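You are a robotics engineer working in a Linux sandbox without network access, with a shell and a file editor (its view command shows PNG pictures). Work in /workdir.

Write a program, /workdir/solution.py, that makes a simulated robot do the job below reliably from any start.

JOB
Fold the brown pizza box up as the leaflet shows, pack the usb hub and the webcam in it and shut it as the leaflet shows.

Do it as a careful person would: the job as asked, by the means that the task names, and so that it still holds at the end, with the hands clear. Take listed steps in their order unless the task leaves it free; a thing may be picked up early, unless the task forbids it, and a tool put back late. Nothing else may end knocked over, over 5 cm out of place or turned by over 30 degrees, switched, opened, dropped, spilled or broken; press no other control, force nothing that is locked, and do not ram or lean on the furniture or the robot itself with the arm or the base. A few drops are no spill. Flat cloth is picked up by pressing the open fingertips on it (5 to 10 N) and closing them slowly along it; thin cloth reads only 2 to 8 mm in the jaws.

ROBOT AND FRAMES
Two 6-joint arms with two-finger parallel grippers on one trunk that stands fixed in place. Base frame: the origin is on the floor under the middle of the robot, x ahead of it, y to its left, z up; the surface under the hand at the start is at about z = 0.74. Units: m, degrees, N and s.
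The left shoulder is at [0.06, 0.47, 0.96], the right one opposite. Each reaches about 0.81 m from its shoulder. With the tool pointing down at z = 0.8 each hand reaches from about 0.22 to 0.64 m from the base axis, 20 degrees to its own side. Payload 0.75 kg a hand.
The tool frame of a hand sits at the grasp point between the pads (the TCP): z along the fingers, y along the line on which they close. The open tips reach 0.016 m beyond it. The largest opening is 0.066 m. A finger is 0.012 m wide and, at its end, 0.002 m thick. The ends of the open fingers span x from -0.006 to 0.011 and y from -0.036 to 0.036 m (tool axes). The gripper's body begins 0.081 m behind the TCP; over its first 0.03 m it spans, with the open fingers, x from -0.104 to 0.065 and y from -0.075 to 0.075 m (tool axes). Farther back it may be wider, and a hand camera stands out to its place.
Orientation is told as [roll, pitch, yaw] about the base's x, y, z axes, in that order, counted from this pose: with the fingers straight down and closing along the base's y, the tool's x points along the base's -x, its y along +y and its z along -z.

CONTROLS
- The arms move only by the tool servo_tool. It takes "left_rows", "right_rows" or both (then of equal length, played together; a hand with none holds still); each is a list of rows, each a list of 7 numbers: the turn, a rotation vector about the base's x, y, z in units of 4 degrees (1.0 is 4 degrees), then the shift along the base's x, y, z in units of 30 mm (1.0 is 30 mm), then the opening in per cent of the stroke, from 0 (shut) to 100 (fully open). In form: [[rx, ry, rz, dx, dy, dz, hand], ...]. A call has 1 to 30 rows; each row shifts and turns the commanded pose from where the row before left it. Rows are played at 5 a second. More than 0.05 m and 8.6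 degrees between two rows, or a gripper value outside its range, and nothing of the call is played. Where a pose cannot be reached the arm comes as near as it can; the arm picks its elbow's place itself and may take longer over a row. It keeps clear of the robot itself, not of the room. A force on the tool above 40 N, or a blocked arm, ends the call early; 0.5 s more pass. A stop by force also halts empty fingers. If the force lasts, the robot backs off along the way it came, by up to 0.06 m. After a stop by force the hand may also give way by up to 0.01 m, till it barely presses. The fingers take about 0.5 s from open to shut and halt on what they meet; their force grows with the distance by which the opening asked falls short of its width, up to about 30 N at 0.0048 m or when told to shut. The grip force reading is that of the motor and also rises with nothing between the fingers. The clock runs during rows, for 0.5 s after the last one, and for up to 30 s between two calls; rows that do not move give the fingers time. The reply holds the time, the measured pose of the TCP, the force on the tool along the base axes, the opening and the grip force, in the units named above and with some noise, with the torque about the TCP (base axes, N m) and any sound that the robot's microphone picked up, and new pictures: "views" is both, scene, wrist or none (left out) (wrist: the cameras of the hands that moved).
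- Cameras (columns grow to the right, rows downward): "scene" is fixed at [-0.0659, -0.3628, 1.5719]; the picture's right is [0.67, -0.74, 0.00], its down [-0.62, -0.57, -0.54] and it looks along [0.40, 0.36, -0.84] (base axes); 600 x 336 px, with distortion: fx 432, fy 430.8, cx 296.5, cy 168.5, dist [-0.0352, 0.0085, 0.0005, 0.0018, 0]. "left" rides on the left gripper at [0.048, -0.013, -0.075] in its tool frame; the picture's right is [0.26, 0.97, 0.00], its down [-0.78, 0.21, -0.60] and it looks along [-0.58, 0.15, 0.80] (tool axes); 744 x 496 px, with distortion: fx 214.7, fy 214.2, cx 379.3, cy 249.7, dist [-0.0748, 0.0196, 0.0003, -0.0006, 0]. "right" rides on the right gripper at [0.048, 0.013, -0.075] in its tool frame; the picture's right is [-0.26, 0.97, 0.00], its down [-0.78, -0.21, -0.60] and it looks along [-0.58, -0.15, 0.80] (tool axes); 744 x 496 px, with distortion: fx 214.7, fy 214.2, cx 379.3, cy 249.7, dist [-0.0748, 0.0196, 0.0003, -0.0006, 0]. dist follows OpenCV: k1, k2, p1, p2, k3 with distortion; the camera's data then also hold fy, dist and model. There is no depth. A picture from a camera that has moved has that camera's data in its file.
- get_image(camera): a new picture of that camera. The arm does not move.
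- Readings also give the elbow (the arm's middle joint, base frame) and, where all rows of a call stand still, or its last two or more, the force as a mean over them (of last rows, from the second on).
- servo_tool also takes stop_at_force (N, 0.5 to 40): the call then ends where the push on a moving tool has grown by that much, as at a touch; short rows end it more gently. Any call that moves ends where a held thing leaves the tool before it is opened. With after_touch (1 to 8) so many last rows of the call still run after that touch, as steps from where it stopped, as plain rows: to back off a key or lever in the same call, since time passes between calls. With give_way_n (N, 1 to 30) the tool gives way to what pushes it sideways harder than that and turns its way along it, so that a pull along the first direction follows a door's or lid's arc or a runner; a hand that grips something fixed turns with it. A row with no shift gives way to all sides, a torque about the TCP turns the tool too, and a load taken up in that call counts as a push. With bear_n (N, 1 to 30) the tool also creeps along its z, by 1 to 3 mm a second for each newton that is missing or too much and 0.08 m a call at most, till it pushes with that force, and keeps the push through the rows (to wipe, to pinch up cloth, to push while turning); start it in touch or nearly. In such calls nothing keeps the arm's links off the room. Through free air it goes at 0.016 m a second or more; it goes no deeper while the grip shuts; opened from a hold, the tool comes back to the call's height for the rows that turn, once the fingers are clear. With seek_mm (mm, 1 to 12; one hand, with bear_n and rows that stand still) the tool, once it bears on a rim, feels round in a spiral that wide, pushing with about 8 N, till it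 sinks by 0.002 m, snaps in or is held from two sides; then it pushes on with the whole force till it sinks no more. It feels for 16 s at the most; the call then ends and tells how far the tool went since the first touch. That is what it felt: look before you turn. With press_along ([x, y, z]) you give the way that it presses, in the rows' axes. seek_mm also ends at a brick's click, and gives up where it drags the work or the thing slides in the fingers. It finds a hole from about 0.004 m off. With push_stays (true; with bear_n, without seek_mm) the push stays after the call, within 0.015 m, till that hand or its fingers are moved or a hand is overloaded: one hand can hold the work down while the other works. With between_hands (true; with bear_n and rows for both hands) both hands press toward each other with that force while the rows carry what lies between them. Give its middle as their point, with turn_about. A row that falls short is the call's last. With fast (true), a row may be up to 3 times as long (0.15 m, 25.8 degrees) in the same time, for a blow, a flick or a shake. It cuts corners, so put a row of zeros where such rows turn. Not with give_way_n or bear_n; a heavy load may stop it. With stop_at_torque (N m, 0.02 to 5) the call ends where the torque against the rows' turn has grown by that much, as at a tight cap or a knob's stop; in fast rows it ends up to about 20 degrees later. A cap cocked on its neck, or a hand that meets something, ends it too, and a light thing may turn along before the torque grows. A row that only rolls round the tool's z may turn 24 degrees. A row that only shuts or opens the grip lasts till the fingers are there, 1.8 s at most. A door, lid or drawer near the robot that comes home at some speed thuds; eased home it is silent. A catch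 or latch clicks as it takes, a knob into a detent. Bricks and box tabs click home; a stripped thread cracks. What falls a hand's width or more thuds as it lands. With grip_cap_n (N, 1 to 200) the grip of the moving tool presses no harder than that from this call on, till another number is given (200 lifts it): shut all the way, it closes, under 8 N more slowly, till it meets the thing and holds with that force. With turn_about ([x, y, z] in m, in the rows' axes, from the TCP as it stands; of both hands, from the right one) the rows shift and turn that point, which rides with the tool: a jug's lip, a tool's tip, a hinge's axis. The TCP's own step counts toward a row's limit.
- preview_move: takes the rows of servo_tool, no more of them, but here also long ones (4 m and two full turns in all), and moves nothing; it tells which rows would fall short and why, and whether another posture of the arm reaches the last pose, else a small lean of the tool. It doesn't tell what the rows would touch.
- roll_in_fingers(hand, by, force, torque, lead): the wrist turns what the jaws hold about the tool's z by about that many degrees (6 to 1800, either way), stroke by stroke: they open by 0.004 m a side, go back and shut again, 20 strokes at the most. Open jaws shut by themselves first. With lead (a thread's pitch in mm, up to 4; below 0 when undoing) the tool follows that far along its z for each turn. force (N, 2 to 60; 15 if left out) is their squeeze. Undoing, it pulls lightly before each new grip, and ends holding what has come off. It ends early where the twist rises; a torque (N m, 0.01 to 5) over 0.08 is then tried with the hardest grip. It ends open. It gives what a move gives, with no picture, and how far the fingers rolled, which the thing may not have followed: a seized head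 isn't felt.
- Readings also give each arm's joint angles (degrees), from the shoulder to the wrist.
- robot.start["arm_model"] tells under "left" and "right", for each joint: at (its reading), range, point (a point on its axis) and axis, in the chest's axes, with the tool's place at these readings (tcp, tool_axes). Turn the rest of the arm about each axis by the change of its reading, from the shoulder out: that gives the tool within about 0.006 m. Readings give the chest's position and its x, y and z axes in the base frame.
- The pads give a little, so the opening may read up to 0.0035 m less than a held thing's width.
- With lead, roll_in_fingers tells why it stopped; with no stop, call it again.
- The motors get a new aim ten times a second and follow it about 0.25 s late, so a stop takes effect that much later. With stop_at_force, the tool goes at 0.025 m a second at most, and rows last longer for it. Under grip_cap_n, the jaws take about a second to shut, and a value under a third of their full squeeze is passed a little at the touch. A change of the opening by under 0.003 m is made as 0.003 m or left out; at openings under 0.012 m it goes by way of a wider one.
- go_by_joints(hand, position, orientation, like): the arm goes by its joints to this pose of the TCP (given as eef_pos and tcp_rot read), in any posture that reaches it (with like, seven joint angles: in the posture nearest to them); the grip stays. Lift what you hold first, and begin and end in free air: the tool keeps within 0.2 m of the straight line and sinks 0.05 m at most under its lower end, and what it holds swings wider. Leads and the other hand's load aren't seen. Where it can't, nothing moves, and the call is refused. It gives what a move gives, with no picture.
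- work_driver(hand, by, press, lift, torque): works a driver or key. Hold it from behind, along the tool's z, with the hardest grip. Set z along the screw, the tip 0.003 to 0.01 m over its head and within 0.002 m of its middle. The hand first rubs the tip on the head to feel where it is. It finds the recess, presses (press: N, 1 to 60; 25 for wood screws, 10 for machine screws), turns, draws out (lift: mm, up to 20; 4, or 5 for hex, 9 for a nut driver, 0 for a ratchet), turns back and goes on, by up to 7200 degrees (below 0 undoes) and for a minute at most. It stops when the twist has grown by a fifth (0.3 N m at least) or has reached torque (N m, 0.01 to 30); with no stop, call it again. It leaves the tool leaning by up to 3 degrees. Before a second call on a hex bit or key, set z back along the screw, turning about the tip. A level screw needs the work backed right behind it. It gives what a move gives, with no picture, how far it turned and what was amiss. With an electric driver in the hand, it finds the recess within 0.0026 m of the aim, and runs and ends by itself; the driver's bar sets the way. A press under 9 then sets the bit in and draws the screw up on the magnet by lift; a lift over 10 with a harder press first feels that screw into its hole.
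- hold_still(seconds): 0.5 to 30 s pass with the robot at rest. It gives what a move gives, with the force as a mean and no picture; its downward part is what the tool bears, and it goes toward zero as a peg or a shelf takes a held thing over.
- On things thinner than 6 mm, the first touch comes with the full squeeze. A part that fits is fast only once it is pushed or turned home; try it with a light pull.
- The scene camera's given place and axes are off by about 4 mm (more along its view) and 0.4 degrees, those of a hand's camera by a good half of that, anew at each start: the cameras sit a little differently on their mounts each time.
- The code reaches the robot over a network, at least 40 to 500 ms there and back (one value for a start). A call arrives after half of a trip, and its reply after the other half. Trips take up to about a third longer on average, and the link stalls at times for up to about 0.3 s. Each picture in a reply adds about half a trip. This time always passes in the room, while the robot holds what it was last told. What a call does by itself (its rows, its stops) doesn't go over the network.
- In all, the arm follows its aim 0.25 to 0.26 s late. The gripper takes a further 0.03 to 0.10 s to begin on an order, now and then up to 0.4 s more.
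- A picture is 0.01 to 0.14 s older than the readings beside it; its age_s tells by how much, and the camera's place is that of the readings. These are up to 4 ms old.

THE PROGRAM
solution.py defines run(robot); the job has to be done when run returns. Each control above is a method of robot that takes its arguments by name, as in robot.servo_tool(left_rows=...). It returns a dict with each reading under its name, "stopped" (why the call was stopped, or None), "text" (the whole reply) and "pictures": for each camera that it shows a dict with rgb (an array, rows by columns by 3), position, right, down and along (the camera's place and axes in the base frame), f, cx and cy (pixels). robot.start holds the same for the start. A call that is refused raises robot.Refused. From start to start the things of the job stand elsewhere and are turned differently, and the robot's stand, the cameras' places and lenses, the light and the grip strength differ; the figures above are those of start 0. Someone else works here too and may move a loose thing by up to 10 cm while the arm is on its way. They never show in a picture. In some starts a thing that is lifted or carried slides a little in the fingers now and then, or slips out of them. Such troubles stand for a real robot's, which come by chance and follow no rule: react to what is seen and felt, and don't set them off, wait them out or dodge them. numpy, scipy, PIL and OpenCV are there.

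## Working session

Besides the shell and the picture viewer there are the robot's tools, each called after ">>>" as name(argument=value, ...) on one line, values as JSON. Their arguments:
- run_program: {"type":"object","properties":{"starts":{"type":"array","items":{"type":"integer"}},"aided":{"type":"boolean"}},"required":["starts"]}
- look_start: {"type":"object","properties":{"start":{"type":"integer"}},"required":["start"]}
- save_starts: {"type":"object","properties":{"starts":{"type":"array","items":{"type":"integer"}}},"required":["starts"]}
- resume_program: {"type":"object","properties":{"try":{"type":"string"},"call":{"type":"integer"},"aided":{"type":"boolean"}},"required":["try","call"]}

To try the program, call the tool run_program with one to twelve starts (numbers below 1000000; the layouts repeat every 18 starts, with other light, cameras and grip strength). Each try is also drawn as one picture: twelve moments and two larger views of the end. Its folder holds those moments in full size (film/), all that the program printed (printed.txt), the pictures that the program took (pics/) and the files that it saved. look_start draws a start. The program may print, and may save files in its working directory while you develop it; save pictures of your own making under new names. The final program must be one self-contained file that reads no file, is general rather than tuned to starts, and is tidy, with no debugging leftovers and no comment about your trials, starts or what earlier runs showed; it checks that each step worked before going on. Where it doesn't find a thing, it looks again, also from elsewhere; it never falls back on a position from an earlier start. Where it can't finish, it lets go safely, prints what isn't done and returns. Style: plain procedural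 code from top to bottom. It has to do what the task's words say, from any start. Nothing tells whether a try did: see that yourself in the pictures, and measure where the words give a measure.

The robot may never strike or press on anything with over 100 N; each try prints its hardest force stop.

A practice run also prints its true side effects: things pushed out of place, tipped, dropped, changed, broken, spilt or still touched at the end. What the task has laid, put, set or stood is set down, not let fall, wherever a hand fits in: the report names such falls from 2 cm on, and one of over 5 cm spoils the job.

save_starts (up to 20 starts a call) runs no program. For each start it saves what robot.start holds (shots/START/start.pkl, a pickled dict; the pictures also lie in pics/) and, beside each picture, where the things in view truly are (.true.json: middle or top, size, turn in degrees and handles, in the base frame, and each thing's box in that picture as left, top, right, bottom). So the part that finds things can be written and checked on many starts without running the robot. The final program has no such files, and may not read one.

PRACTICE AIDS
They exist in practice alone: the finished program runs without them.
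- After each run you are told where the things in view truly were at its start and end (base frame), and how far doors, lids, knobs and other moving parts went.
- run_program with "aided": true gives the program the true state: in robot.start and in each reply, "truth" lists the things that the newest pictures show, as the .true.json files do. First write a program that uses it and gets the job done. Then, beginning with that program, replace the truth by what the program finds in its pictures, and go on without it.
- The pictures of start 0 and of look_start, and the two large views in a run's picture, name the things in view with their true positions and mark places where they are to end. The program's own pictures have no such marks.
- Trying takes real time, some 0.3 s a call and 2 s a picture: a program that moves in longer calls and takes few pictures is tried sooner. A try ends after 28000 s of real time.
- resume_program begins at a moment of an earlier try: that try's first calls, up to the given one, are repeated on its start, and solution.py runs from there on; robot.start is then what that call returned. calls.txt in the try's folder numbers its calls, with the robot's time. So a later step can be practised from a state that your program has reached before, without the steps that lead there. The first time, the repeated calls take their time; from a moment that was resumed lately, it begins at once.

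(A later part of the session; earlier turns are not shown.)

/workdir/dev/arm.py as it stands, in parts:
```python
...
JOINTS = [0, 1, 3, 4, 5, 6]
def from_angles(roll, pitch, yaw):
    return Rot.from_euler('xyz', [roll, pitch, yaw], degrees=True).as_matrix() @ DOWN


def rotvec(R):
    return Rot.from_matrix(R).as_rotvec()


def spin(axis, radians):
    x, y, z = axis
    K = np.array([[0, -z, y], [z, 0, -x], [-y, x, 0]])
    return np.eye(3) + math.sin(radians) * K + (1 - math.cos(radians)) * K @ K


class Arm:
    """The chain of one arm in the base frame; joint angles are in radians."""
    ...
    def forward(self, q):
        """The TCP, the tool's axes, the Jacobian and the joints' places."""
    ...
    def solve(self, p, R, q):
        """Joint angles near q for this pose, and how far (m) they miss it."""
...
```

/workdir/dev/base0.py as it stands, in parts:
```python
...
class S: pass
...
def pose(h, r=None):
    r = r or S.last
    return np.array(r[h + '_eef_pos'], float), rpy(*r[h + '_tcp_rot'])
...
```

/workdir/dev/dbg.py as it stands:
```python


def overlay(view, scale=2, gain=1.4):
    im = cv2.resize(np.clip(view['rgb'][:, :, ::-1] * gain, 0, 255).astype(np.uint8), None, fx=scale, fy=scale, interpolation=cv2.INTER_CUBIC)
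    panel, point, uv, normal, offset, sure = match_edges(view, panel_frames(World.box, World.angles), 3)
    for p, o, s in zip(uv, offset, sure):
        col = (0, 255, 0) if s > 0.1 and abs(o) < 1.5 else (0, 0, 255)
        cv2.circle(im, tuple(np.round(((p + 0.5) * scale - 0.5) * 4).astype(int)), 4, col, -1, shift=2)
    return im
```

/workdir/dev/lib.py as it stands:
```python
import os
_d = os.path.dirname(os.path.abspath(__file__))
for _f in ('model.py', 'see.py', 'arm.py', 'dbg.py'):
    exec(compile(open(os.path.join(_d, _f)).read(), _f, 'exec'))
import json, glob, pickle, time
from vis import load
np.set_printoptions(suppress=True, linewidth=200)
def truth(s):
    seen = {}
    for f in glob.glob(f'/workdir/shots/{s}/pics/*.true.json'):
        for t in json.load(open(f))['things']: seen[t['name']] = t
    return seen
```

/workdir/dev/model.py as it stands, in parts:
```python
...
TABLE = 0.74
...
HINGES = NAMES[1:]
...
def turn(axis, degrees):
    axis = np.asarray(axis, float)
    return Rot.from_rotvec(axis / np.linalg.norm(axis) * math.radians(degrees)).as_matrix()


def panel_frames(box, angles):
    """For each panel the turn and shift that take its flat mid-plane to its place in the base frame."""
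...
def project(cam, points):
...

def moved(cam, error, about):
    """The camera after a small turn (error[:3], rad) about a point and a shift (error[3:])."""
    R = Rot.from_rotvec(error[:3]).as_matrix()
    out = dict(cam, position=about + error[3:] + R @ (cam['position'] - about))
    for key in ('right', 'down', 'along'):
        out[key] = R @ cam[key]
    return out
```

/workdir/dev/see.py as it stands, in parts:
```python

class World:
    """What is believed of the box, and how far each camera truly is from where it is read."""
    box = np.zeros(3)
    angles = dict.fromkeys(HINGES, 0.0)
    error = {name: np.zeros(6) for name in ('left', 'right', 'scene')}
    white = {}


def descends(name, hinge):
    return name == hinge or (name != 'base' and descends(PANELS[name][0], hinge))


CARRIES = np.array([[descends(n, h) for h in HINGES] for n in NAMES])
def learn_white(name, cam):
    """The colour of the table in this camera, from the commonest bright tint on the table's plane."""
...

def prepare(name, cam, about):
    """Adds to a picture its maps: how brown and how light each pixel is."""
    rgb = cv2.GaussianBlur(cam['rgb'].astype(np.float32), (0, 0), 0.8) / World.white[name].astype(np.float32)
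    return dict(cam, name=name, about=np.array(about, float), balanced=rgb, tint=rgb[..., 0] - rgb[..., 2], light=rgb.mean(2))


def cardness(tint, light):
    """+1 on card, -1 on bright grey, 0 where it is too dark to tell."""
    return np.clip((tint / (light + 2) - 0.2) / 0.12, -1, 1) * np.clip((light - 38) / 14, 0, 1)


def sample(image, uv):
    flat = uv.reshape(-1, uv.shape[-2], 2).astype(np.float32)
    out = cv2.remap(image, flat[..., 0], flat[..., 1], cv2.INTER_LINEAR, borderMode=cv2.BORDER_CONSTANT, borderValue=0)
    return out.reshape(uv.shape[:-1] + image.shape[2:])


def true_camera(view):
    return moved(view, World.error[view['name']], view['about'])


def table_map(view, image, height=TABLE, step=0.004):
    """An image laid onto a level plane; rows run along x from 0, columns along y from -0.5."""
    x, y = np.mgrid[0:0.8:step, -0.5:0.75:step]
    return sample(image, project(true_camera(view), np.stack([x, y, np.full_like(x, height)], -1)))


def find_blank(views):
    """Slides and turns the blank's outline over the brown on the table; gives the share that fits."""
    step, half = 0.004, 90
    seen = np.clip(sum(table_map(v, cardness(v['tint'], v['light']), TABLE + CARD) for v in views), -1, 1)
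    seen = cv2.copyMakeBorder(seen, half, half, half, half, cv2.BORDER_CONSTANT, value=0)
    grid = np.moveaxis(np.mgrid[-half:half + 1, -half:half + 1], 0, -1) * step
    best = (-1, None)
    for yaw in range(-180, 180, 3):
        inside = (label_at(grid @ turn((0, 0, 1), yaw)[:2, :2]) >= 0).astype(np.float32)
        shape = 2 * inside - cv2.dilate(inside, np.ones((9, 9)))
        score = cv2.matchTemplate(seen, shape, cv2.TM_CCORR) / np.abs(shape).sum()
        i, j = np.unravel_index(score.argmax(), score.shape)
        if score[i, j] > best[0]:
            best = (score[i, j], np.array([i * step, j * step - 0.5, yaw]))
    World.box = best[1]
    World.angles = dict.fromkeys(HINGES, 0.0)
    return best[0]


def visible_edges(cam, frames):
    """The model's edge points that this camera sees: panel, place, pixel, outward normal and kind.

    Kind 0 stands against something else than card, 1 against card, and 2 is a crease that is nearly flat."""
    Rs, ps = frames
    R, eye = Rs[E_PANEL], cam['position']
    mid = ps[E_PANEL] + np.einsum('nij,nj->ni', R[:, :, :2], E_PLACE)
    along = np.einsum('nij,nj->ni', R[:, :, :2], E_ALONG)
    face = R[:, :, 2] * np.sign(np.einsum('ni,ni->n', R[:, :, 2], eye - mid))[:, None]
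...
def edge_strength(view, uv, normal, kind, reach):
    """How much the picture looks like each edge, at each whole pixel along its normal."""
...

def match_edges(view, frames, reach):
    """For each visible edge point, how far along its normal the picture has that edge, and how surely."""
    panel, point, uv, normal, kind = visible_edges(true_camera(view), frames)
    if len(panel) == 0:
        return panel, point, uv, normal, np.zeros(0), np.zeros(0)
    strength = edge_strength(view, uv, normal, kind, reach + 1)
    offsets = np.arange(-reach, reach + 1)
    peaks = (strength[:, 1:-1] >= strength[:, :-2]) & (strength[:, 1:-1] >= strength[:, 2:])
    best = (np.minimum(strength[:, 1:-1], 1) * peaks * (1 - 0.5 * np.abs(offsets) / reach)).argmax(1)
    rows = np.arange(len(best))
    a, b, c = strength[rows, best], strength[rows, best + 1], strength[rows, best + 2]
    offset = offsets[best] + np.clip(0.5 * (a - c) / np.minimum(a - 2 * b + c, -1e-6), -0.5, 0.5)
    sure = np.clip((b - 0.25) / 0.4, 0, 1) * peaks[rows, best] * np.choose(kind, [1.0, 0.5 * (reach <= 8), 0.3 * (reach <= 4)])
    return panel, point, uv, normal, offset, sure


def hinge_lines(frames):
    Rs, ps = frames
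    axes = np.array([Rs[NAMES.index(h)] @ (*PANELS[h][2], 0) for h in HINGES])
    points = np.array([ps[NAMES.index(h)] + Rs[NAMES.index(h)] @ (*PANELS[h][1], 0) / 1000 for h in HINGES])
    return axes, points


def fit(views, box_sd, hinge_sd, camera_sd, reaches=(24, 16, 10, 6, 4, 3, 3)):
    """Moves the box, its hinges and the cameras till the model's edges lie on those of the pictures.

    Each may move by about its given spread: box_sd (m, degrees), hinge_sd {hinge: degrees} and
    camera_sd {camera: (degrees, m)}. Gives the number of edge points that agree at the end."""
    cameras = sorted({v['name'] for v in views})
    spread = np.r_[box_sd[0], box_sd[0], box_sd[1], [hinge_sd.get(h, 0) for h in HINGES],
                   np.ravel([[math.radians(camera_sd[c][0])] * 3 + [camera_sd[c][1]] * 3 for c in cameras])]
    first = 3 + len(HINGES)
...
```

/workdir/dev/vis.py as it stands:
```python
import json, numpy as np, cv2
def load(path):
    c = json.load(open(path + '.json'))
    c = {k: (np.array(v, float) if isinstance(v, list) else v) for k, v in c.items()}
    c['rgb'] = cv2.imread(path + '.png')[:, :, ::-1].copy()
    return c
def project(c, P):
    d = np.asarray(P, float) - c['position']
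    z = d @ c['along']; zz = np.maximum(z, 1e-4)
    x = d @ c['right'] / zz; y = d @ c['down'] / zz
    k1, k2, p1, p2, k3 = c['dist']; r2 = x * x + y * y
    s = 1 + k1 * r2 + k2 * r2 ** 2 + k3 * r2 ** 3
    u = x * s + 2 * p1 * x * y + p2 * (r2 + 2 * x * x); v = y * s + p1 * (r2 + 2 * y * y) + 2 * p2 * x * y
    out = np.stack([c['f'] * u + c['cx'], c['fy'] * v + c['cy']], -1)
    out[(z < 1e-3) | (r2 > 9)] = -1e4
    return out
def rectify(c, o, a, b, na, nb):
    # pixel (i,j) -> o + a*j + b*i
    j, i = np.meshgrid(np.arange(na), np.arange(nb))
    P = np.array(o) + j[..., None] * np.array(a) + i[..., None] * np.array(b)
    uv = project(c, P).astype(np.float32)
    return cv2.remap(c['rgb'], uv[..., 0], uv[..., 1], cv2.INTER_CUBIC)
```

View /workdir/my/a.png

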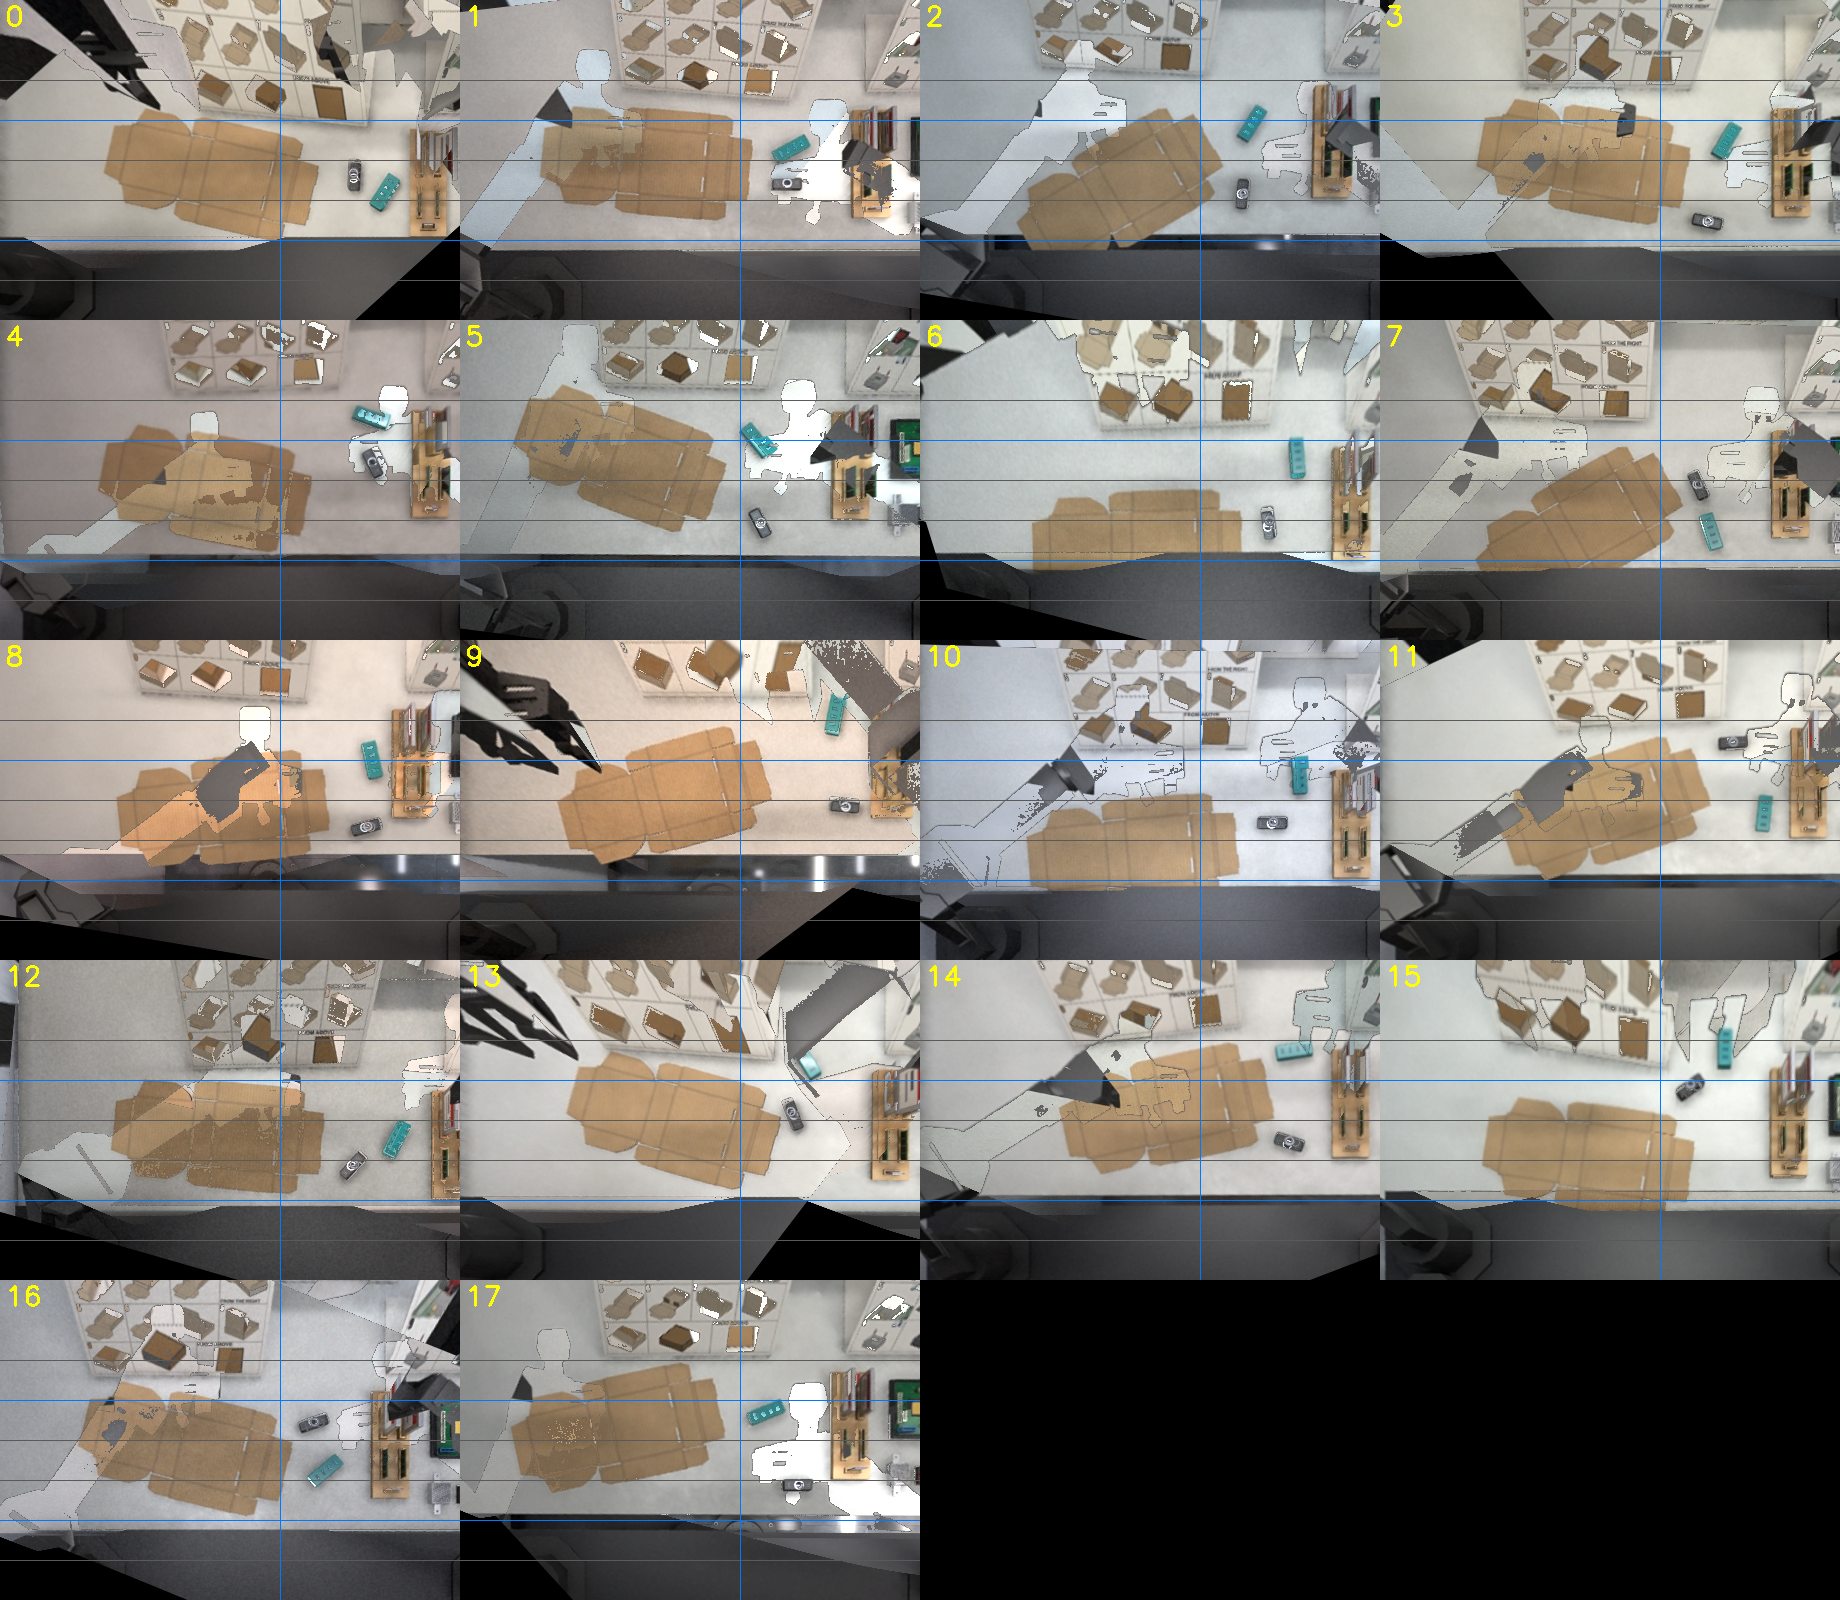

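```bash
cd /workdir; cat > dev/an6.py <<'EOF'
from lib import *
xs=np.arange(0.08,0.24,0.002); zs=np.arange(0.70,0.93,0.004); S=np.zeros((len(xs),len(zs)))
for s in range(18):
    d=pickle.load(open(f'shots/{s}/start.pkl','rb')); b=truth(s)['brown pizza box']
    for c in ('left','scene'):
        cam=d['pictures'][c]; World.error[c]=np.zeros(6); learn_white(c,cam)
        v=prepare(c,cam,d.get(c+'_eef_pos',cam['position'])); World.box=np.array([*b['centre'][:2],b['yaw']])
        fit([v],(0,0),{},{c:(3,0.005) if c!='scene' else (0.4,0.004)},(30,24,16,10,6,4,3,3) if c!='scene' else (6,4,3))
        X,Z,Y=np.meshgrid(xs,zs,np.arange(-0.2,0.3,0.02),indexing='ij')
        P=np.stack([X,Y,Z],-1); a=sample(v['light'],project(true_camera(v),P+[0.003,0,0])); bb=sample(v['light'],project(true_camera(v),P-[0.003,0,0]))
        S+=np.clip((a-bb)*(bb>0),0,30).mean(2)
    print(s,d['pictures']['scene']['position'],end='; ')
i,j=np.unravel_index(S.argmax(),S.shape); print('\n',xs[i],zs[j],S.max())
for j in range(0,len(zs),3): print(round(zs[j],3),round(xs[S[:,j].argmax()],3),round(S[:,j].max()),end=' | ')
d=pickle.load(open('runs/004_start12/log.pkl','rb'))
ims=[np.clip(e['r']['pictures']['left']['rgb'][:,:,::-1]*1.8,0,255).astype(np.uint8) for e in d['log'] if e['tag']=='shape']
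cv2.imwrite('my/a.png',np.vstack([np.hstack(ims[:2]),np.hstack(ims[3:5])]))
EOF
python3 dev/an6.py
```

```text
0 [-0.0659 -0.3628  1.5719]; 1 [0.1756 0.1184 1.7438]; 2 [0.1859 0.1312 1.7695]; 3 [0.1003 0.2725 1.7531]; 4 [0.0689 0.0478 2.127 ]; 5 [0.1128 0.2197 1.7569]; 6 [-0.1345 -0.0194  1.4974]; 7 [0.1318 0.0824 1.7552]; 8 [0.1796 0.0529 1.7513]; 9 [-0.0738 -0.3584  1.5589]; 10 [0.0781 0.0387 1.7879]; 11 [ 0.1454 -0.0687  1.7509]; 12 [0.0727 0.045  1.7596]; 13 [-0.033  -0.4316  1.4658]; 14 [ 0.0603 -0.1477  1.7168]; 15 [-0.1399  0.0015  1.4883]; 16 [0.1742 0.1853 1.7372]; 17 [0.1938 0.1875 1.8101]; 
 0.1760000000000001 0.8360000000000001 307.2027836740017
0.7 0.218 237 | 0.712 0.214 258 | 0.724 0.214 295 | 0.736 0.212 295 | 0.748 0.216 283 | 0.76 0.212 262 | 0.772 0.21 234 | 0.784 0.18 203 | 0.796 0.178 200 | 0.808 0.18 204 | 0.82 0.18 292 | 0.832 0.178 304 | 0.844 0.174 299 | 0.856 0.174 236 | 0.868 0.174 185 | 0.88 0.174 183 | 0.892 0.174 161 | 0.904 0.174 140 | 0.916 0.174 129 | 0.928 0.174 119 | 
```

View /workdir/my/a.png

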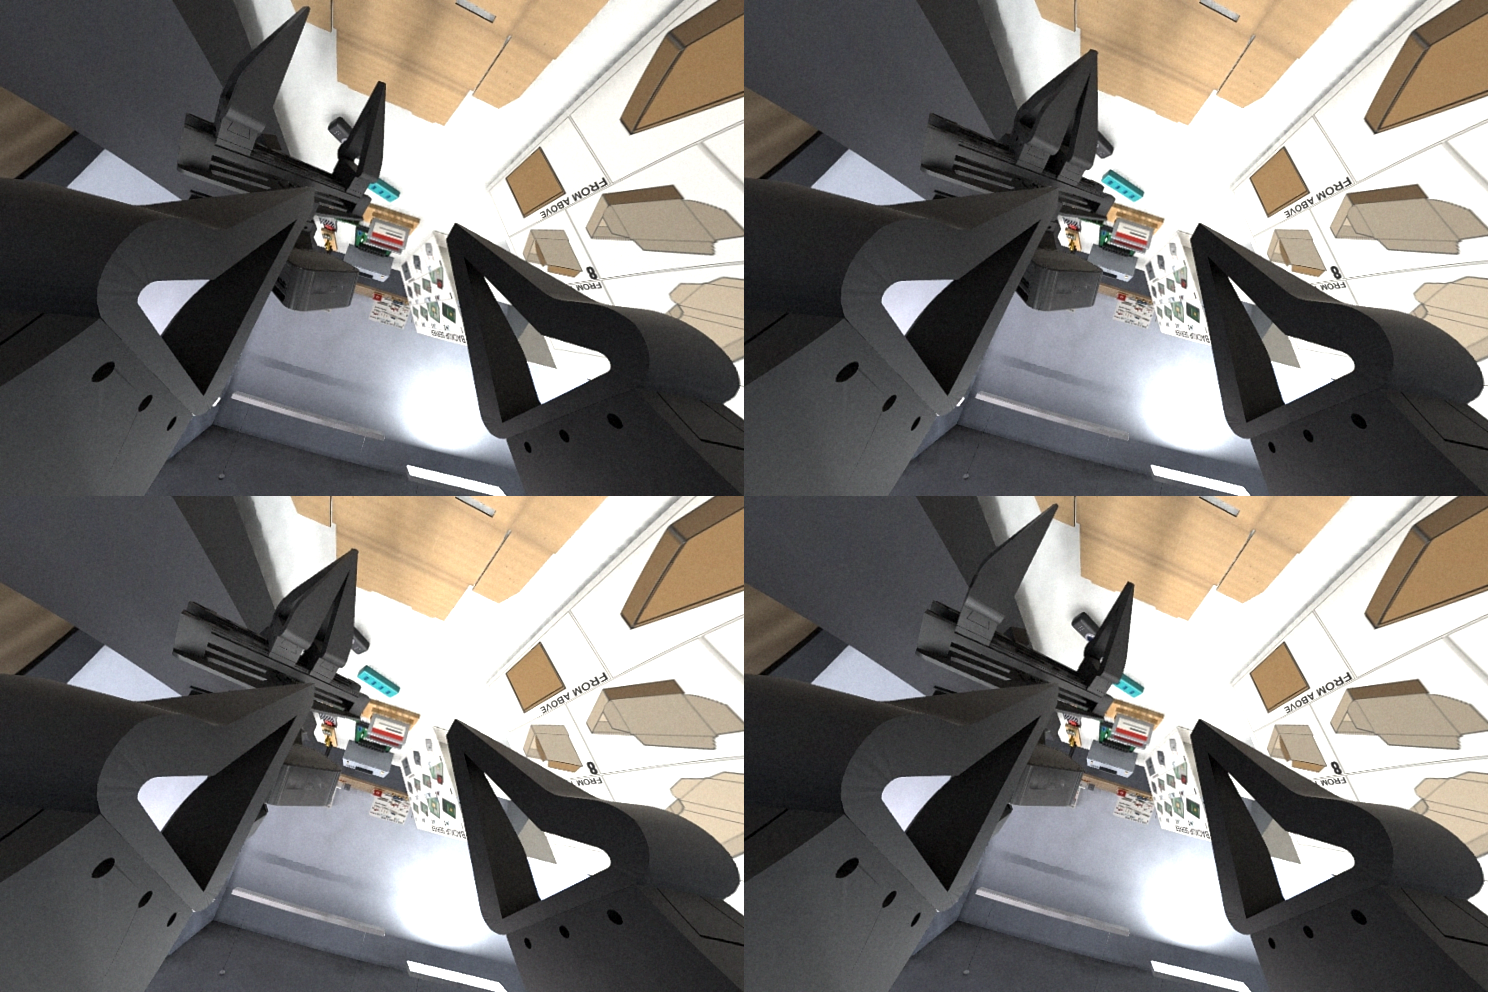

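```bash
cd /workdir
python3 - <<'EOF'
import re
s=open('/workdir/dev/see.py').read()
# state handling
a=s.index('class World:'); b=s.index('def descends')
s=s[:a]+'''HANDS = ('left', 'right')
BOX, FOLDS = slice(0, 3), slice(3, 17)
ERRORS = {'left': slice(17, 41), 'right': slice(41, 65), 'scene': slice(65, 71)}
# A hand's errors: joint zeros, turn and shift of the shoulder, of the camera on its mount, and a local rest.
HAND_SPREAD = np.array([0.02, 0.03, 0.03, 0.04, 0.04, 0.04] + [0.012] * 3 + [0.006] * 3
                       + [0.004] * 3 + [0.002] * 3 + [0.003] * 3 + [0.0007] * 3)
SPREAD = np.r_[np.zeros(17), HAND_SPREAD, HAND_SPREAD, [0.007] * 3, [0.004] * 3]


class World:
    """One estimate with its covariance: the box's x, y and yaw, its folds, and the errors of arms and cameras."""
    x = np.zeros(len(SPREAD))
    cov = np.diag(SPREAD ** 2)
    white = {}


def doubt(index, spread, value=None):
    """Forgets what is known of some entries, but for a value and its spread."""
    index = np.arange(len(World.x))[index]
    World.cov[index, :] = 0
    World.cov[:, index] = 0
    World.cov[index, index] = np.square(spread)
    if value is not None:
        World.x[index] = value


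def loosen(index, spread):
    index = np.arange(len(World.x))[index]
    World.cov[index, index] += np.square(spread)


def slot(hinge):
    return FOLDS.start + HINGES.index(hinge)


def fold(hinge):
    return World.x[slot(hinge)]


def frames_now(**folds):
    return panel_frames(World.x[BOX], dict(zip(HINGES, World.x[FOLDS]), **folds))


def true_tool(hand, q):
    """Where the TCP truly is at these joint readings, the tool's axes and the Jacobian."""
    arm, e = Robot.arms[hand], World.x[ERRORS[hand]]
    p, R, J, _ = arm.forward(q + e[:6])
    stand = from_rotvec(e[6:9])
    return arm.points[1] + stand @ (p - arm.points[1]) + e[9:12] + e[21:24], from_rotvec(e[18:21]) @ stand @ R, J


'''+s[b:]
a=s.index('def prepare'); b=s.index('def cardness')
s=s[:a]+'''def prepare(name, reply):
    """A camera's picture in a reply, with maps of how brown and how light each pixel is."""
    cam = reply['pictures'][name]
    rgb = cv2.GaussianBlur(cam['rgb'].astype(np.float32), (0, 0), 0.8) / World.white[name].astype(np.float32)
    view = dict(cam, name=name, balanced=rgb, tint=rgb[..., 0] - rgb[..., 2], light=rgb.mean(2))
    if name in HANDS:
        p, R = read_pose(name, reply)
        view['q'] = read_joints(name, reply)
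        view['mount'] = R.T @ np.array([cam['position'] - p, cam['right'], cam['down'], cam['along']]).T
    return view


'''+s[b:]
a=s.index('def true_camera'); b=s.index('def table_map')
s=s[:a]+'''def true_camera(view):
    """The camera as estimated; 'levers' tells how each of its errors turns and shifts it."""
    e = World.x[ERRORS[view['name']]]
    if view['name'] == 'scene':
        place, axes = view['position'] + e[3:], from_rotvec(e[:3]) @ np.array([view['right'], view['down'], view['along']]).T
        levers = np.eye(6)
    else:
        p, R, J = true_tool(view['name'], view['q'])
        place, axes = p + R @ (view['mount'][:, 0] + e[15:18]), R @ from_rotvec(e[12:15]) @ view['mount'][:, 1:]
        eye, none = np.eye(3), np.zeros((3, 3))
        shoulder = Robot.arms[view['name']].points[1]
        levers = np.block([[J[3:], eye, none, R, none, eye, none],
                           [J[:3] + np.cross(J[3:].T, place - p).T, np.cross(eye, place - shoulder).T, eye, none, R,
                            np.cross(eye, place - p).T, eye]])
    return dict(view, position=place, right=axes[:, 0], down=axes[:, 1], along=axes[:, 2], levers=levers)


'''+s[b:]
s=s.replace('''    World.box = best[1]
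    World.angles = dict.fromkeys(HINGES, 0.0)
''','''    doubt(BOX, (0.012, 0.012, 3), best[1])
''')
a=s.index('def fit(')
s=s[:a]+'''def fit(views, reaches=(16, 10, 6, 4, 3, 3)):
    """Updates the estimate till the model's edges lie on those of the pictures.

    Gives how many edge points agree at the end, and how many were in sight."""
    prior, size = World.x.copy(), len(World.x)
    for reach in reaches:
        frames = frames_now()
        axes, pivots = hinge_lines(frames)
        blocks = []
        for view in views:
            cam = true_camera(view)
            panel, point, uv, normal, offset, sure = match_edges(cam, frames, reach)
            pull = np.stack([np.einsum('ni,ni->n', project(cam, point + 1e-4 * e) - uv, normal) / 1e-4 for e in np.eye(3)], 1)
            J = np.zeros((len(panel), size))
            J[:, :2] = pull[:, :2]
            J[:, 2] = np.radians(np.cross(point - (*World.x[:2], 0), pull)[:, 2])
            J[:, FOLDS] = np.radians(np.einsum('nhi,hi->nh', np.cross(point[:, None] - pivots, pull[:, None]), axes)) * CARRIES[panel]
            J[:, ERRORS[view['name']]] = -np.c_[np.cross(point - cam['position'], pull), pull] @ cam['levers']
            blocks.append((J, offset, sure))
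        J, offset, sure = (np.concatenate(b) for b in zip(*blocks))
        miss = offset
        offset = offset + J @ (World.x - prior)
        for scale in (reach, reach / 2, reach / 4, max(reach / 6, 0.8)):
            weight = sure / (1 + (miss / scale) ** 2) ** 2 / (1 + reach / 3) ** 2
            cov = np.linalg.solve(np.eye(size) + World.cov @ (J.T @ (J * weight[:, None])), World.cov)
            change = cov @ (J.T @ (weight * offset))
            miss = offset - J @ change
        World.x = prior + change
    World.cov = (cov + cov.T) / 2
    return float(np.sum(sure * (np.abs(miss) < 1.5))), len(sure)
'''
s=s.replace('''def match_edges(view, frames, reach):''','''def match_edges(cam, frames, reach):''').replace("visible_edges(true_camera(view), frames)","visible_edges(cam, frames)").replace("edge_strength(view, uv, normal, kind, reach + 1)","edge_strength(cam, uv, normal, kind, reach + 1)")
open('/workdir/dev/see.py','w').write(s)
s=open('/workdir/dev/model.py').read()
s=s[:s.index('def moved(')].rstrip()+'\n'
open('/workdir/dev/model.py','w').write(s)
s=open('/workdir/dev/dbg.py').read()
s=s.replace("match_edges(view, panel_frames(World.box, World.angles), 3)","match_edges(true_camera(view), frames_now(), 3)")
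open('/workdir/dev/dbg.py','w').write(s)
s=open('/workdir/dev/arm.py').read()
s=s.replace('''def spin(''','''def from_rotvec(v):
    return Rot.from_rotvec(v).as_matrix()


def spin(''')
open('/workdir/dev/arm.py','w').write(s)
EOF
cat > dev/move.py <<'EOF'


FRICTION = np.radians([0.3, 1.2, 0.9, 0.8, 0.7, 0.5])
STIFFNESS = np.array([80.0, 80.0, 60.0, 15.0, 15.0, 10.0])
TIP = np.array([0.002, 0.0, 0.016])
STROKE = 0.066


class Trouble(Exception):
    """A step could not be done."""


class Robot:
    """The link to the robot, its last reply, and for each hand what it was last told."""
    link, reply = None, None
    arms, command, aim, way, bias, grip = {}, {}, {}, {}, {}, {}


def read_pose(hand, reply):
    return np.array(reply[hand + '_eef_pos'], float), from_angles(*reply[hand + '_tcp_rot'])


def read_joints(hand, reply):
    return Robot.arms[hand].solve(*read_pose(hand, reply), np.radians(reply[hand + '_joint angles'])[JOINTS])[0]


def connect(robot):
    Robot.link, Robot.reply = robot, robot.start
    for hand in HANDS:
        Robot.arms[hand] = Arm(robot.start, hand)
        Robot.grip[hand] = min(100.0, 100 * robot.start[hand + '_gripper_width'] / STROKE)
        Robot.bias[hand] = np.zeros(6)
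        resync(hand)


def resync(hand):
    Robot.command[hand] = read_pose(hand, Robot.reply)
    Robot.aim[hand] = read_joints(hand, Robot.reply)
    Robot.way[hand] = np.zeros(6)


def tip_now(hand):
    """The point between the fingertips' ends and the tool's axes, as they truly are."""
    p, R, _ = true_tool(hand, read_joints(hand, Robot.reply))
    return p + R @ TIP, R


def joints_for(hand, tip, R, q):
    """Joint readings near q that truly put the fingertips at this pose, and how far (m) they miss it."""
    arm, e = Robot.arms[hand], World.x[ERRORS[hand]]
    stand = from_rotvec(e[6:9])
    p = arm.points[1] + stand.T @ (tip - R @ TIP - arm.points[1] - e[9:12] - e[21:24])
    q, miss = arm.solve(p, stand.T @ from_rotvec(-e[18:21]) @ R, q + e[:6])
    return q - e[:6], miss


def aimed_tip(hand):
    p, R, _ = true_tool(hand, Robot.aim[hand])
    return p + R @ TIP, R


def rows_along(hand, path):
    """Rows for a list of (joints, force on the work, opening); each joint is led by its friction and its load."""
    arm, rows = Robot.arms[hand], []
    for q, force, grip in path:
        step = q - Robot.aim[hand]
        Robot.way[hand] = np.clip(Robot.way[hand] + step / np.radians(0.15), -1, 1)
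        load = arm.forward(q)[2][:3].T @ force / STIFFNESS
        p, R, _, _ = arm.forward(q + Robot.way[hand] * FRICTION - Robot.bias[hand] + load)
        shift, swing = p - Robot.command[hand][0], np.degrees(rotvec(R @ Robot.command[hand][1].T))
        parts = int(max(np.linalg.norm(shift) / 0.048, np.linalg.norm(swing) / 8.4)) + 1
        rows += [[*(swing / 4 / parts), *(shift / 0.03 / parts), grip]] * parts
        Robot.command[hand], Robot.aim[hand], Robot.grip[hand] = (p, R), q, grip
    return rows


def play(paths, views=None, **options):
    """Plays paths of one hand or both together."""
    rows = {hand: rows_along(hand, path) for hand, path in paths.items()}
    count = max(len(r) for r in rows.values())
    for hand in rows:
        rows[hand] += [[0.0] * 6 + [Robot.grip[hand]]] * (count - len(rows[hand]))
    for first in range(0, count, 30):
        call = {hand + '_rows': [[float(v) for v in row] for row in r[first:first + 30]] for hand, r in rows.items()}
        if views and first + 30 >= count:
            call['views'] = views
        Robot.reply = Robot.link.servo_tool(**call, **options)
        trace(paths, call)
        if Robot.reply['stopped'] or 'out of reach' in Robot.reply['text']:
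            for hand in rows:
                resync(hand)
            raise Trouble('a move was cut short: %s' % (Robot.reply['stopped'] or 'out of reach'))


def line(hand, stations, speed=0.06, start=None):
    """A path of straight stretches through stations: dicts with any of tip, axes, force, grip and rows."""
    q, force, grip = start or (Robot.aim[hand], np.zeros(3), Robot.grip[hand])
    p, R, _ = true_tool(hand, q)
    tip, path = p + R @ TIP, []
    for station in stations:
        to_tip, to_R = np.array(station.get('tip', tip), float), station.get('axes', R)
        to_force, grip = np.array(station.get('force', force), float), station.get('grip', grip)
        swing = rotvec(to_R @ R.T)
        length = max(np.linalg.norm(to_tip - tip), 0.2 * np.linalg.norm(swing))
        count = max(station.get('rows', 1), math.ceil(length / station.get('speed', speed) * 5))
        for t in np.arange(1, count + 1) / count:
            q, miss = joints_for(hand, tip + t * (to_tip - tip), from_rotvec(t * swing) @ R, q)
            if miss > 0.002 or q[4] < math.radians(8):
                raise Trouble('the %s hand cannot reach %s' % (hand, np.round(to_tip, 3)))
            path.append((q, force + t * (to_force - force), grip))
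        tip, R, force = to_tip, to_R, to_force
    return path


def posture_for(hand, tip, R):
    """Joint readings for a pose with the elbow up and the wrist bent the usual way, or None."""
    arm = Robot.arms[hand]
    wrist = tip - 0.216 * R[:, 2] - arm.points[1]
    q = np.array([math.atan2(wrist[1], wrist[0]) * arm.axes[0, 2], 0.4, 1.7, 0.0, 0.0, 0.0])
    for _ in range(8):
        _, _, J, points = arm.forward(q)
        levers = np.cross(J[3:, :3].T, points[4] - points[:3]).T
        q[:3] += np.clip(np.linalg.lstsq(levers, wrist + arm.points[1] - points[4], rcond=None)[0], -0.4, 0.4)
    _, straight, J, _ = arm.forward(q)
    local = straight.T @ R
    sense = np.sign(J[3:, 3:].T @ straight).T
    roll, bend, twist = Rot.from_matrix(local).as_euler('ZYZ')
    q[3:] = roll * sense[2, 0], bend * sense[1, 1], twist * sense[2, 2]
    q, miss = joints_for(hand, tip, R, np.clip(q, arm.limits[:, 0], arm.limits[:, 1]))
    return q if miss < 0.001 and q[4] > math.radians(12) else None


def sweep(hand, goals, grip=None, start=None):
    """A path that is straight in the joints from goal to goal."""
    arm, q, path = Robot.arms[hand], Robot.aim[hand] if start is None else start, []
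    for goal in goals:
        (p, R, _, _), (to_p, to_R, _, _) = arm.forward(q), arm.forward(goal)
        count = math.ceil(max(np.linalg.norm(to_p - p) / 0.03, np.linalg.norm(rotvec(to_R @ R.T)) / 0.11,
                              np.abs(goal - q).max() / 0.13, 1))
        path += [(q + (goal - q) * k / count, np.zeros(3), Robot.grip[hand] if grip is None else grip) for k in range(1, count + 1)]
        q = goal
    return path


def learn_bias(hand):
    """After a free move, takes what the joints lack of their aim into the next commands."""
    Robot.bias[hand] = Robot.bias[hand] + (read_joints(hand, Robot.reply) - Robot.aim[hand])
    Robot.aim[hand] = read_joints(hand, Robot.reply)


def settle(hand, tip, R, within=0.002, tries=3):
    """Corrects a hand in free air till its fingertips are at this pose."""
    for _ in range(tries):
        learn_bias(hand)
        if np.linalg.norm(tip_now(hand)[0] - tip) < within:
            return
        play({hand: line(hand, [dict(tip=tip, axes=R)])})
    learn_bias(hand)


def look(*cameras, reaches=(16, 10, 6, 4, 3, 3)):
    """Takes new pictures, where the last reply has none, and fits the estimate to them."""
    views = []
    for name in cameras:
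        reply = Robot.reply if name in Robot.reply.get('pictures', {}) else Robot.link.get_image(camera=name)
        if name in HANDS:
            rest = slice(ERRORS[name].start + 18, ERRORS[name].stop)
            doubt(rest, HAND_SPREAD[18:], 0)
        views.append(prepare(name, reply))
    result = fit(views, reaches)
    shown(views, result)
    return views


def axes_of(pointing, camera_side):
    """Tool axes with the fingers along pointing and the hand's camera toward camera_side."""
    z = np.asarray(pointing, float) / np.linalg.norm(pointing)
    y = np.cross(z, camera_side)
    y /= np.linalg.norm(y)
    return np.array([np.cross(y, z), y, z]).T


def box_axes():
    return turn((0, 0, 1), World.x[2])


def at(x, y, z):
    """A point given in mm from the middle of the box's floor on the table, in the base frame."""
    return np.array([World.x[0], World.x[1], TABLE]) + box_axes() @ (x, y, z) / 1000
EOF
cat > dev/dbg.py <<'EOF'

import pickle
LOG = []


def overlay(view, scale=1.5, gain=1.4):
    im = cv2.resize(np.clip(view['rgb'][:, :, ::-1] * gain, 0, 255).astype(np.uint8), None, fx=scale, fy=scale, interpolation=cv2.INTER_CUBIC)
    panel, point, uv, normal, offset, sure = match_edges(true_camera(view), frames_now(), 3)
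    for p, o, s in zip(uv, offset, sure):
        col = (0, 255, 0) if s > 0.1 and abs(o) < 1.5 else (0, 0, 255)
        cv2.circle(im, tuple(np.round(((p + 0.5) * scale - 0.5) * 4).astype(int)), 4, col, -1, shift=2)
    return im


def in_box(p):
    return box_axes().T @ (p - at(0, 0, 0)) * 1000


class Dbg:
    calls = 0
    looks = 0
    quiet = False


def fmt(a, d=1):
    return '(' + ' '.join('%.*f' % (d, v) for v in a) + ')'


def true_folds(reply):
    out = {}
    names = {'front wall': 'front', 'wall top': 'top', 'inner wall': 'inner', 'back wall': 'back', 'lid': 'lid', 'lid flap': 'flap',
             'right side': 'side+', 'left side': 'side-', 'right front ear': 'fear+', 'left front ear': 'fear-',
             'right back ear': 'bear+', 'left back ear': 'bear-', 'right lid wing': 'wing+', 'left lid wing': 'wing-'}
    t = reply.get('truth') or []
    for thing in (t['things'] if isinstance(t, dict) else t):
        n = thing['name'][16:]
        if thing['name'].startswith('brown pizza box') and n in names:
            out[names[n]] = thing['now']
        if thing['name'] == 'brown pizza box':
            out['box'] = (*thing['centre'], thing['yaw'], thing['tilt'])
    return out


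def trace(paths, call):
    r = Robot.reply
    Dbg.calls += 1
    entry = dict(kind='move', reply={k: v for k, v in r.items() if k != 'pictures'}, x=World.x.copy(), hands={})
    for h in paths:
        entry['hands'][h] = dict(aim=Robot.aim[h], command=Robot.command[h], way=Robot.way[h], bias=Robot.bias[h], force=paths[h][-1][1], q=read_joints(h, r))
        if not Dbg.quiet:
            extra = [l for l in r['text'].split('\n') if not l.startswith(('left', 'right', 'chest', 'clock', 'truth', 'pictures'))]
            print('%5.1fs %s tip %s miss %s F %s w %.1f q %s %s' % (r['clock'], h[0], fmt(in_box(tip_now(h)[0])), fmt(in_box(tip_now(h)[0]) - in_box(aimed_tip(h)[0])),
                  fmt(r[h + '_contact_force'], 0), r[h + '_gripper_width'] * 1000, fmt(np.degrees(read_joints(h, r)), 0), ' '.join(extra)[:200]))
    LOG.append(entry)


def shown(views, result):
    Dbg.looks += 1
    for v in views:
        cv2.imwrite('v%03d_%s.jpg' % (Dbg.looks, v['name']), overlay(v))
    LOG.append(dict(kind='look', n=Dbg.looks, x=World.x.copy(), cov=World.cov.copy(), truth=true_folds(Robot.reply),
                    views=[{k: w for k, w in v.items() if k not in ('balanced', 'tint', 'light')} for v in views]))
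    print('  look %d %s agree %d/%d box %s' % (Dbg.looks, [v['name'] for v in views], *result, fmt(World.x[:3] * (1000, 1000, 1))),
          {h: round(float(fold(h))) for h in HINGES if abs(fold(h)) > 0.5}, 'TRUE', {k: v for k, v in true_folds(Robot.reply).items() if k == 'box' or abs(v) > 0.5})


def dump(**more):
    pickle.dump(dict(start=Robot.link.start, log=LOG, white=World.white, **more), open('log.pkl', 'wb'))
EOF
sed -i "s/('model.py', 'see.py', 'arm.py', 'dbg.py')/('model.py', 'arm.py', 'see.py', 'move.py', 'dbg.py')/" dev/lib.py
cat >> dev/lib.py <<'EOF'
class Fake:
    def __init__(self, start): self.start = start
def offline(s):
    d = pickle.load(open(f'/workdir/shots/{s}/start.pkl', 'rb')); connect(Fake(d))
    World.x = np.zeros(len(SPREAD)); World.cov = np.diag(SPREAD ** 2)
    for c in ('scene', 'left', 'right'): learn_white(c, d['pictures'][c])
    return d
EOF
cat > dev/test_flat.py <<'EOF'
from lib import *
for s in range(18):
    d=offline(s); b=truth(s)['brown pizza box']
    views={c:prepare(c,d) for c in ('scene','left','right')}
    sc=find_blank([views['scene']])
    n=[fit([views['scene']],(8,5,3,3))]
    for c in HANDS: n.append(fit([views[c]],(36,30,24,16,10,6,4,3,3)))
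    e=World.x[:3]-[*b['centre'][:2],b['yaw']]
    q=posture_for('left',*tip_now('left')); q2=posture_for('right',*tip_now('right'))
    print(s,np.round(n).tolist(),(e*[1000,1000,1]).round(1),np.abs(q-Robot.aim['left']).max().round(4),np.abs(q2-Robot.aim['right']).max().round(4))
offline(12)
for a in ((0,-40,-90),(0,0,50),(30,20,0),(-30,-20,-120)):
    for h in HANDS:
        q=posture_for(h,np.array([0.33,0.15*(h=='left'),0.82]),from_angles(*a)); print(h,a,None if q is None else np.degrees(q).round())
EOF
python3 dev/test_flat.py
```

```text
0 [[359.0, 734.0], [334.0, 696.0], [88.0, 165.0]] [0.7 1.3 0.3] 0.0 0.0
1 [[286.0, 731.0], [302.0, 663.0], [194.0, 649.0]] [-1.8 -0.9  0.3] 0.0 0.0001
2 [[287.0, 731.0], [206.0, 398.0], [124.0, 375.0]] [-0.8 -1.7 -0.1] 0.0 0.0
3 [[269.0, 731.0], [341.0, 694.0], [243.0, 655.0]] [ 4.1 -0.9  0.1] 0.0 0.0
4 [[299.0, 731.0], [304.0, 701.0], [138.0, 349.0]] [ 9.6 -0.  -0. ] 0.0 0.0002
5 [[259.0, 731.0], [353.0, 686.0], [97.0, 518.0]] [ 3.   1.2 -0.1] 0.0 0.0
6 [[184.0, 734.0], [215.0, 391.0], [101.0, 170.0]] [-2.3  0.1  0.8] 0.0 0.0
7 [[279.0, 731.0], [233.0, 519.0], [153.0, 348.0]] [2.1 0.2 0.6] 0.0 0.0002
8 [[218.0, 731.0], [319.0, 701.0], [164.0, 405.0]] [-3.  -3.4  0.3] 0.0001 0.0
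9 [[358.0, 737.0], [279.0, 733.0], [177.0, 496.0]] [ 1.8 -2.   0.5] 0.0 0.0
10 [[255.0, 731.0], [279.0, 634.0], [100.0, 177.0]] [ 2.1 -1.3 -0.1] 0.0 0.0
11 [[247.0, 731.0], [319.0, 717.0], [152.0, 290.0]] [ 4.3  2.  -0.1] 0.0 0.0
12 [[265.0, 731.0], [327.0, 684.0], [203.0, 435.0]] [ 1.1 -2.6 -0.2] 0.0003 0.0
13 [[378.0, 735.0], [322.0, 701.0], [209.0, 452.0]] [3.2 4.1 0.8] 0.0 0.0
14 [[274.0, 732.0], [314.0, 716.0], [168.0, 369.0]] [1.1 0.1 0.3] 0.0 0.0
15 [[246.0, 737.0], [248.0, 455.0], [247.0, 632.0]] [ 6.2  4.4 -0.8] 0.0 0.0
16 [[275.0, 731.0], [302.0, 608.0], [162.0, 565.0]] [3.  0.9 0.2] 0.0 0.0
17 [[281.0, 732.0], [267.0, 669.0], [165.0, 601.0]] [-2.4  1.3 -0.2] 0.0 0.0
left (0, -40, -90) [  34.   18.  126.   73.   34. -118.]
right (0, -40, -90) None
left (0, 0, 50) [ 50.  24. 102.   0.  54. 100.]
right (0, 0, 50) [60. 46. 61.  0. 73. 10.]
left (30, 20, 0) [ 52.  49.  63.  -4. 103.  47.]
right (30, 20, 0) [47. 40. 82. 43. 56. 29.]
left (-30, -20, -120) [ 39.  42.  77.  22.  90. -92.]
right (-30, -20, -120) None
```

```bash
cd /workdir; cat > dev/build.sh <<'EOF'
#!/bin/bash
cd /workdir/dev; cat model.py arm.py see.py move.py "$@" > ../solution.py; python3 -c "import ast;ast.parse(open('/workdir/solution.py').read())"
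EOF
chmod +x dev/build.sh
cat > dev/t3.py <<'EOF'

def begin(robot):
    connect(robot)
    for c in ('scene', 'left', 'right'):
        learn_white(c, robot.start['pictures'][c])
    find_blank([prepare('scene', robot.start)])
    look('scene', reaches=(8, 5, 3, 3))
    for h in HANDS:
        look(h, reaches=(36, 30, 24, 16, 10, 6, 4, 3, 3))

def baxes(pointing, side):
    B = box_axes()
    return axes_of(B @ pointing, B @ side)

def fly(hand, tip, R, grip=None, views='wrist'):
    q = posture_for(hand, tip, R)
    if q is None:
        raise Trouble('no posture')
    play({hand: sweep(hand, [q], grip)}, views=views)
    learn_bias(hand)

def peek(*hands):
    for h in hands:
        doubt(slot('side+'), 30)
        loosen(BOX, (0.002, 0.002, 1))
        Robot.reply = Robot.link.get_image(camera=h) if h not in Robot.reply.get('pictures', {}) else Robot.reply
        t = true_folds(Robot.reply)
        for k in HINGES:
            if k in t: doubt(slot(k), 3, t[k])
        look(h)

def run(robot):
    try:
        main(robot)
    except Trouble as e:
        print('TROUBLE', e)
    dump()

def main(robot):
    begin(robot)
    B = box_axes()
    Rr = baxes((0, 0.6, -0.8), (0, -1, 0))
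    Rl = baxes((-0.14, -0.5, -0.86), (0, 1, 0))
    fly('left', at(105, 60, 110), Rl); look('left')
    fly('right', at(-10, -25, 80), Rr); look('right')
    play({'right': line('right', [dict(tip=at(-10, -20, 20), axes=Rr)])}, views='wrist'); look('right')
    settle('right', at(-10, -20, 15), Rr)
    for f in (0, 4, 8, 12, 8):
        play({'right': line('right', [dict(tip=at(-10, -20, 3), force=(0, 0, -f), rows=3), dict(rows=3)], speed=0.02, start=(Robot.aim['right'], np.array([0, 0, -max(f - 4, 0)]), 100))})
        print(Robot.reply.get('right_mean force'))
    out = Rl[:, 1] * np.sign(Rl[:, 1] @ B[:, 0])
    def pad(x, z): return at(x, 45, z) - out * 0.033
    play({'left': line('left', [dict(tip=pad(141, 20), axes=Rl)])}, views='wrist'); look('left')
    settle('left', pad(141, 12), Rl)
    play({'left': line('left', [dict(tip=pad(141, 2), force=(0, 0, -1.5))], speed=0.02)}, views='wrist'); look('left')
    push = -B[:, 0] * 3
    play({'left': line('left', [dict(tip=pad(132.5, 2), force=push + (0, 0, -1), rows=5)], speed=0.02, start=(Robot.aim['left'], np.array([0, 0, -1.5]), 100))}, views='wrist'); peek('left')
    def arc(a, below): return pad(81.5 + 51 * math.cos(math.radians(a)) + 1.5 * math.sin(math.radians(a)), 3 + 51 * math.sin(math.radians(a)) - below)
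    play({'left': line('left', [dict(tip=arc(15, 3), force=push)], speed=0.015, start=(Robot.aim['left'], push + (0, 0, -1), 100))}, views='wrist'); peek('left')
    play({'left': line('left', [dict(tip=arc(30, 5)), dict(tip=arc(45, 8), force=push / 2)], speed=0.02, start=(Robot.aim['left'], push, 100))}, views='wrist'); peek('left', 'right')
    play({'left': line('left', [dict(tip=pad(135, 12))], speed=0.03)}, views='wrist'); peek('left')
    play({'left': line('left', [dict(tip=arc(45, 12)), dict(tip=arc(60, 14)), dict(tip=pad(83, 32), force=push / 2)], speed=0.03)}, views='wrist'); peek('left')
    play({'left': line('left', [dict(tip=pad(125, 25))], speed=0.03)}, views='wrist'); peek('left')
    play({'left': line('left', [dict(tip=pad(83, 30)), dict(tip=pad(66, 30), force=push / 2)], speed=0.03)}, views='wrist'); peek('left', 'right')
    play({'left': line('left', [dict(tip=pad(112, 30))], speed=0.03)}, views='wrist'); peek('left')
    Robot.reply = robot.hold_still(seconds=20); peek('left')
EOF
dev/build.sh dbg.py t3.py
```

```text
(no output)
```

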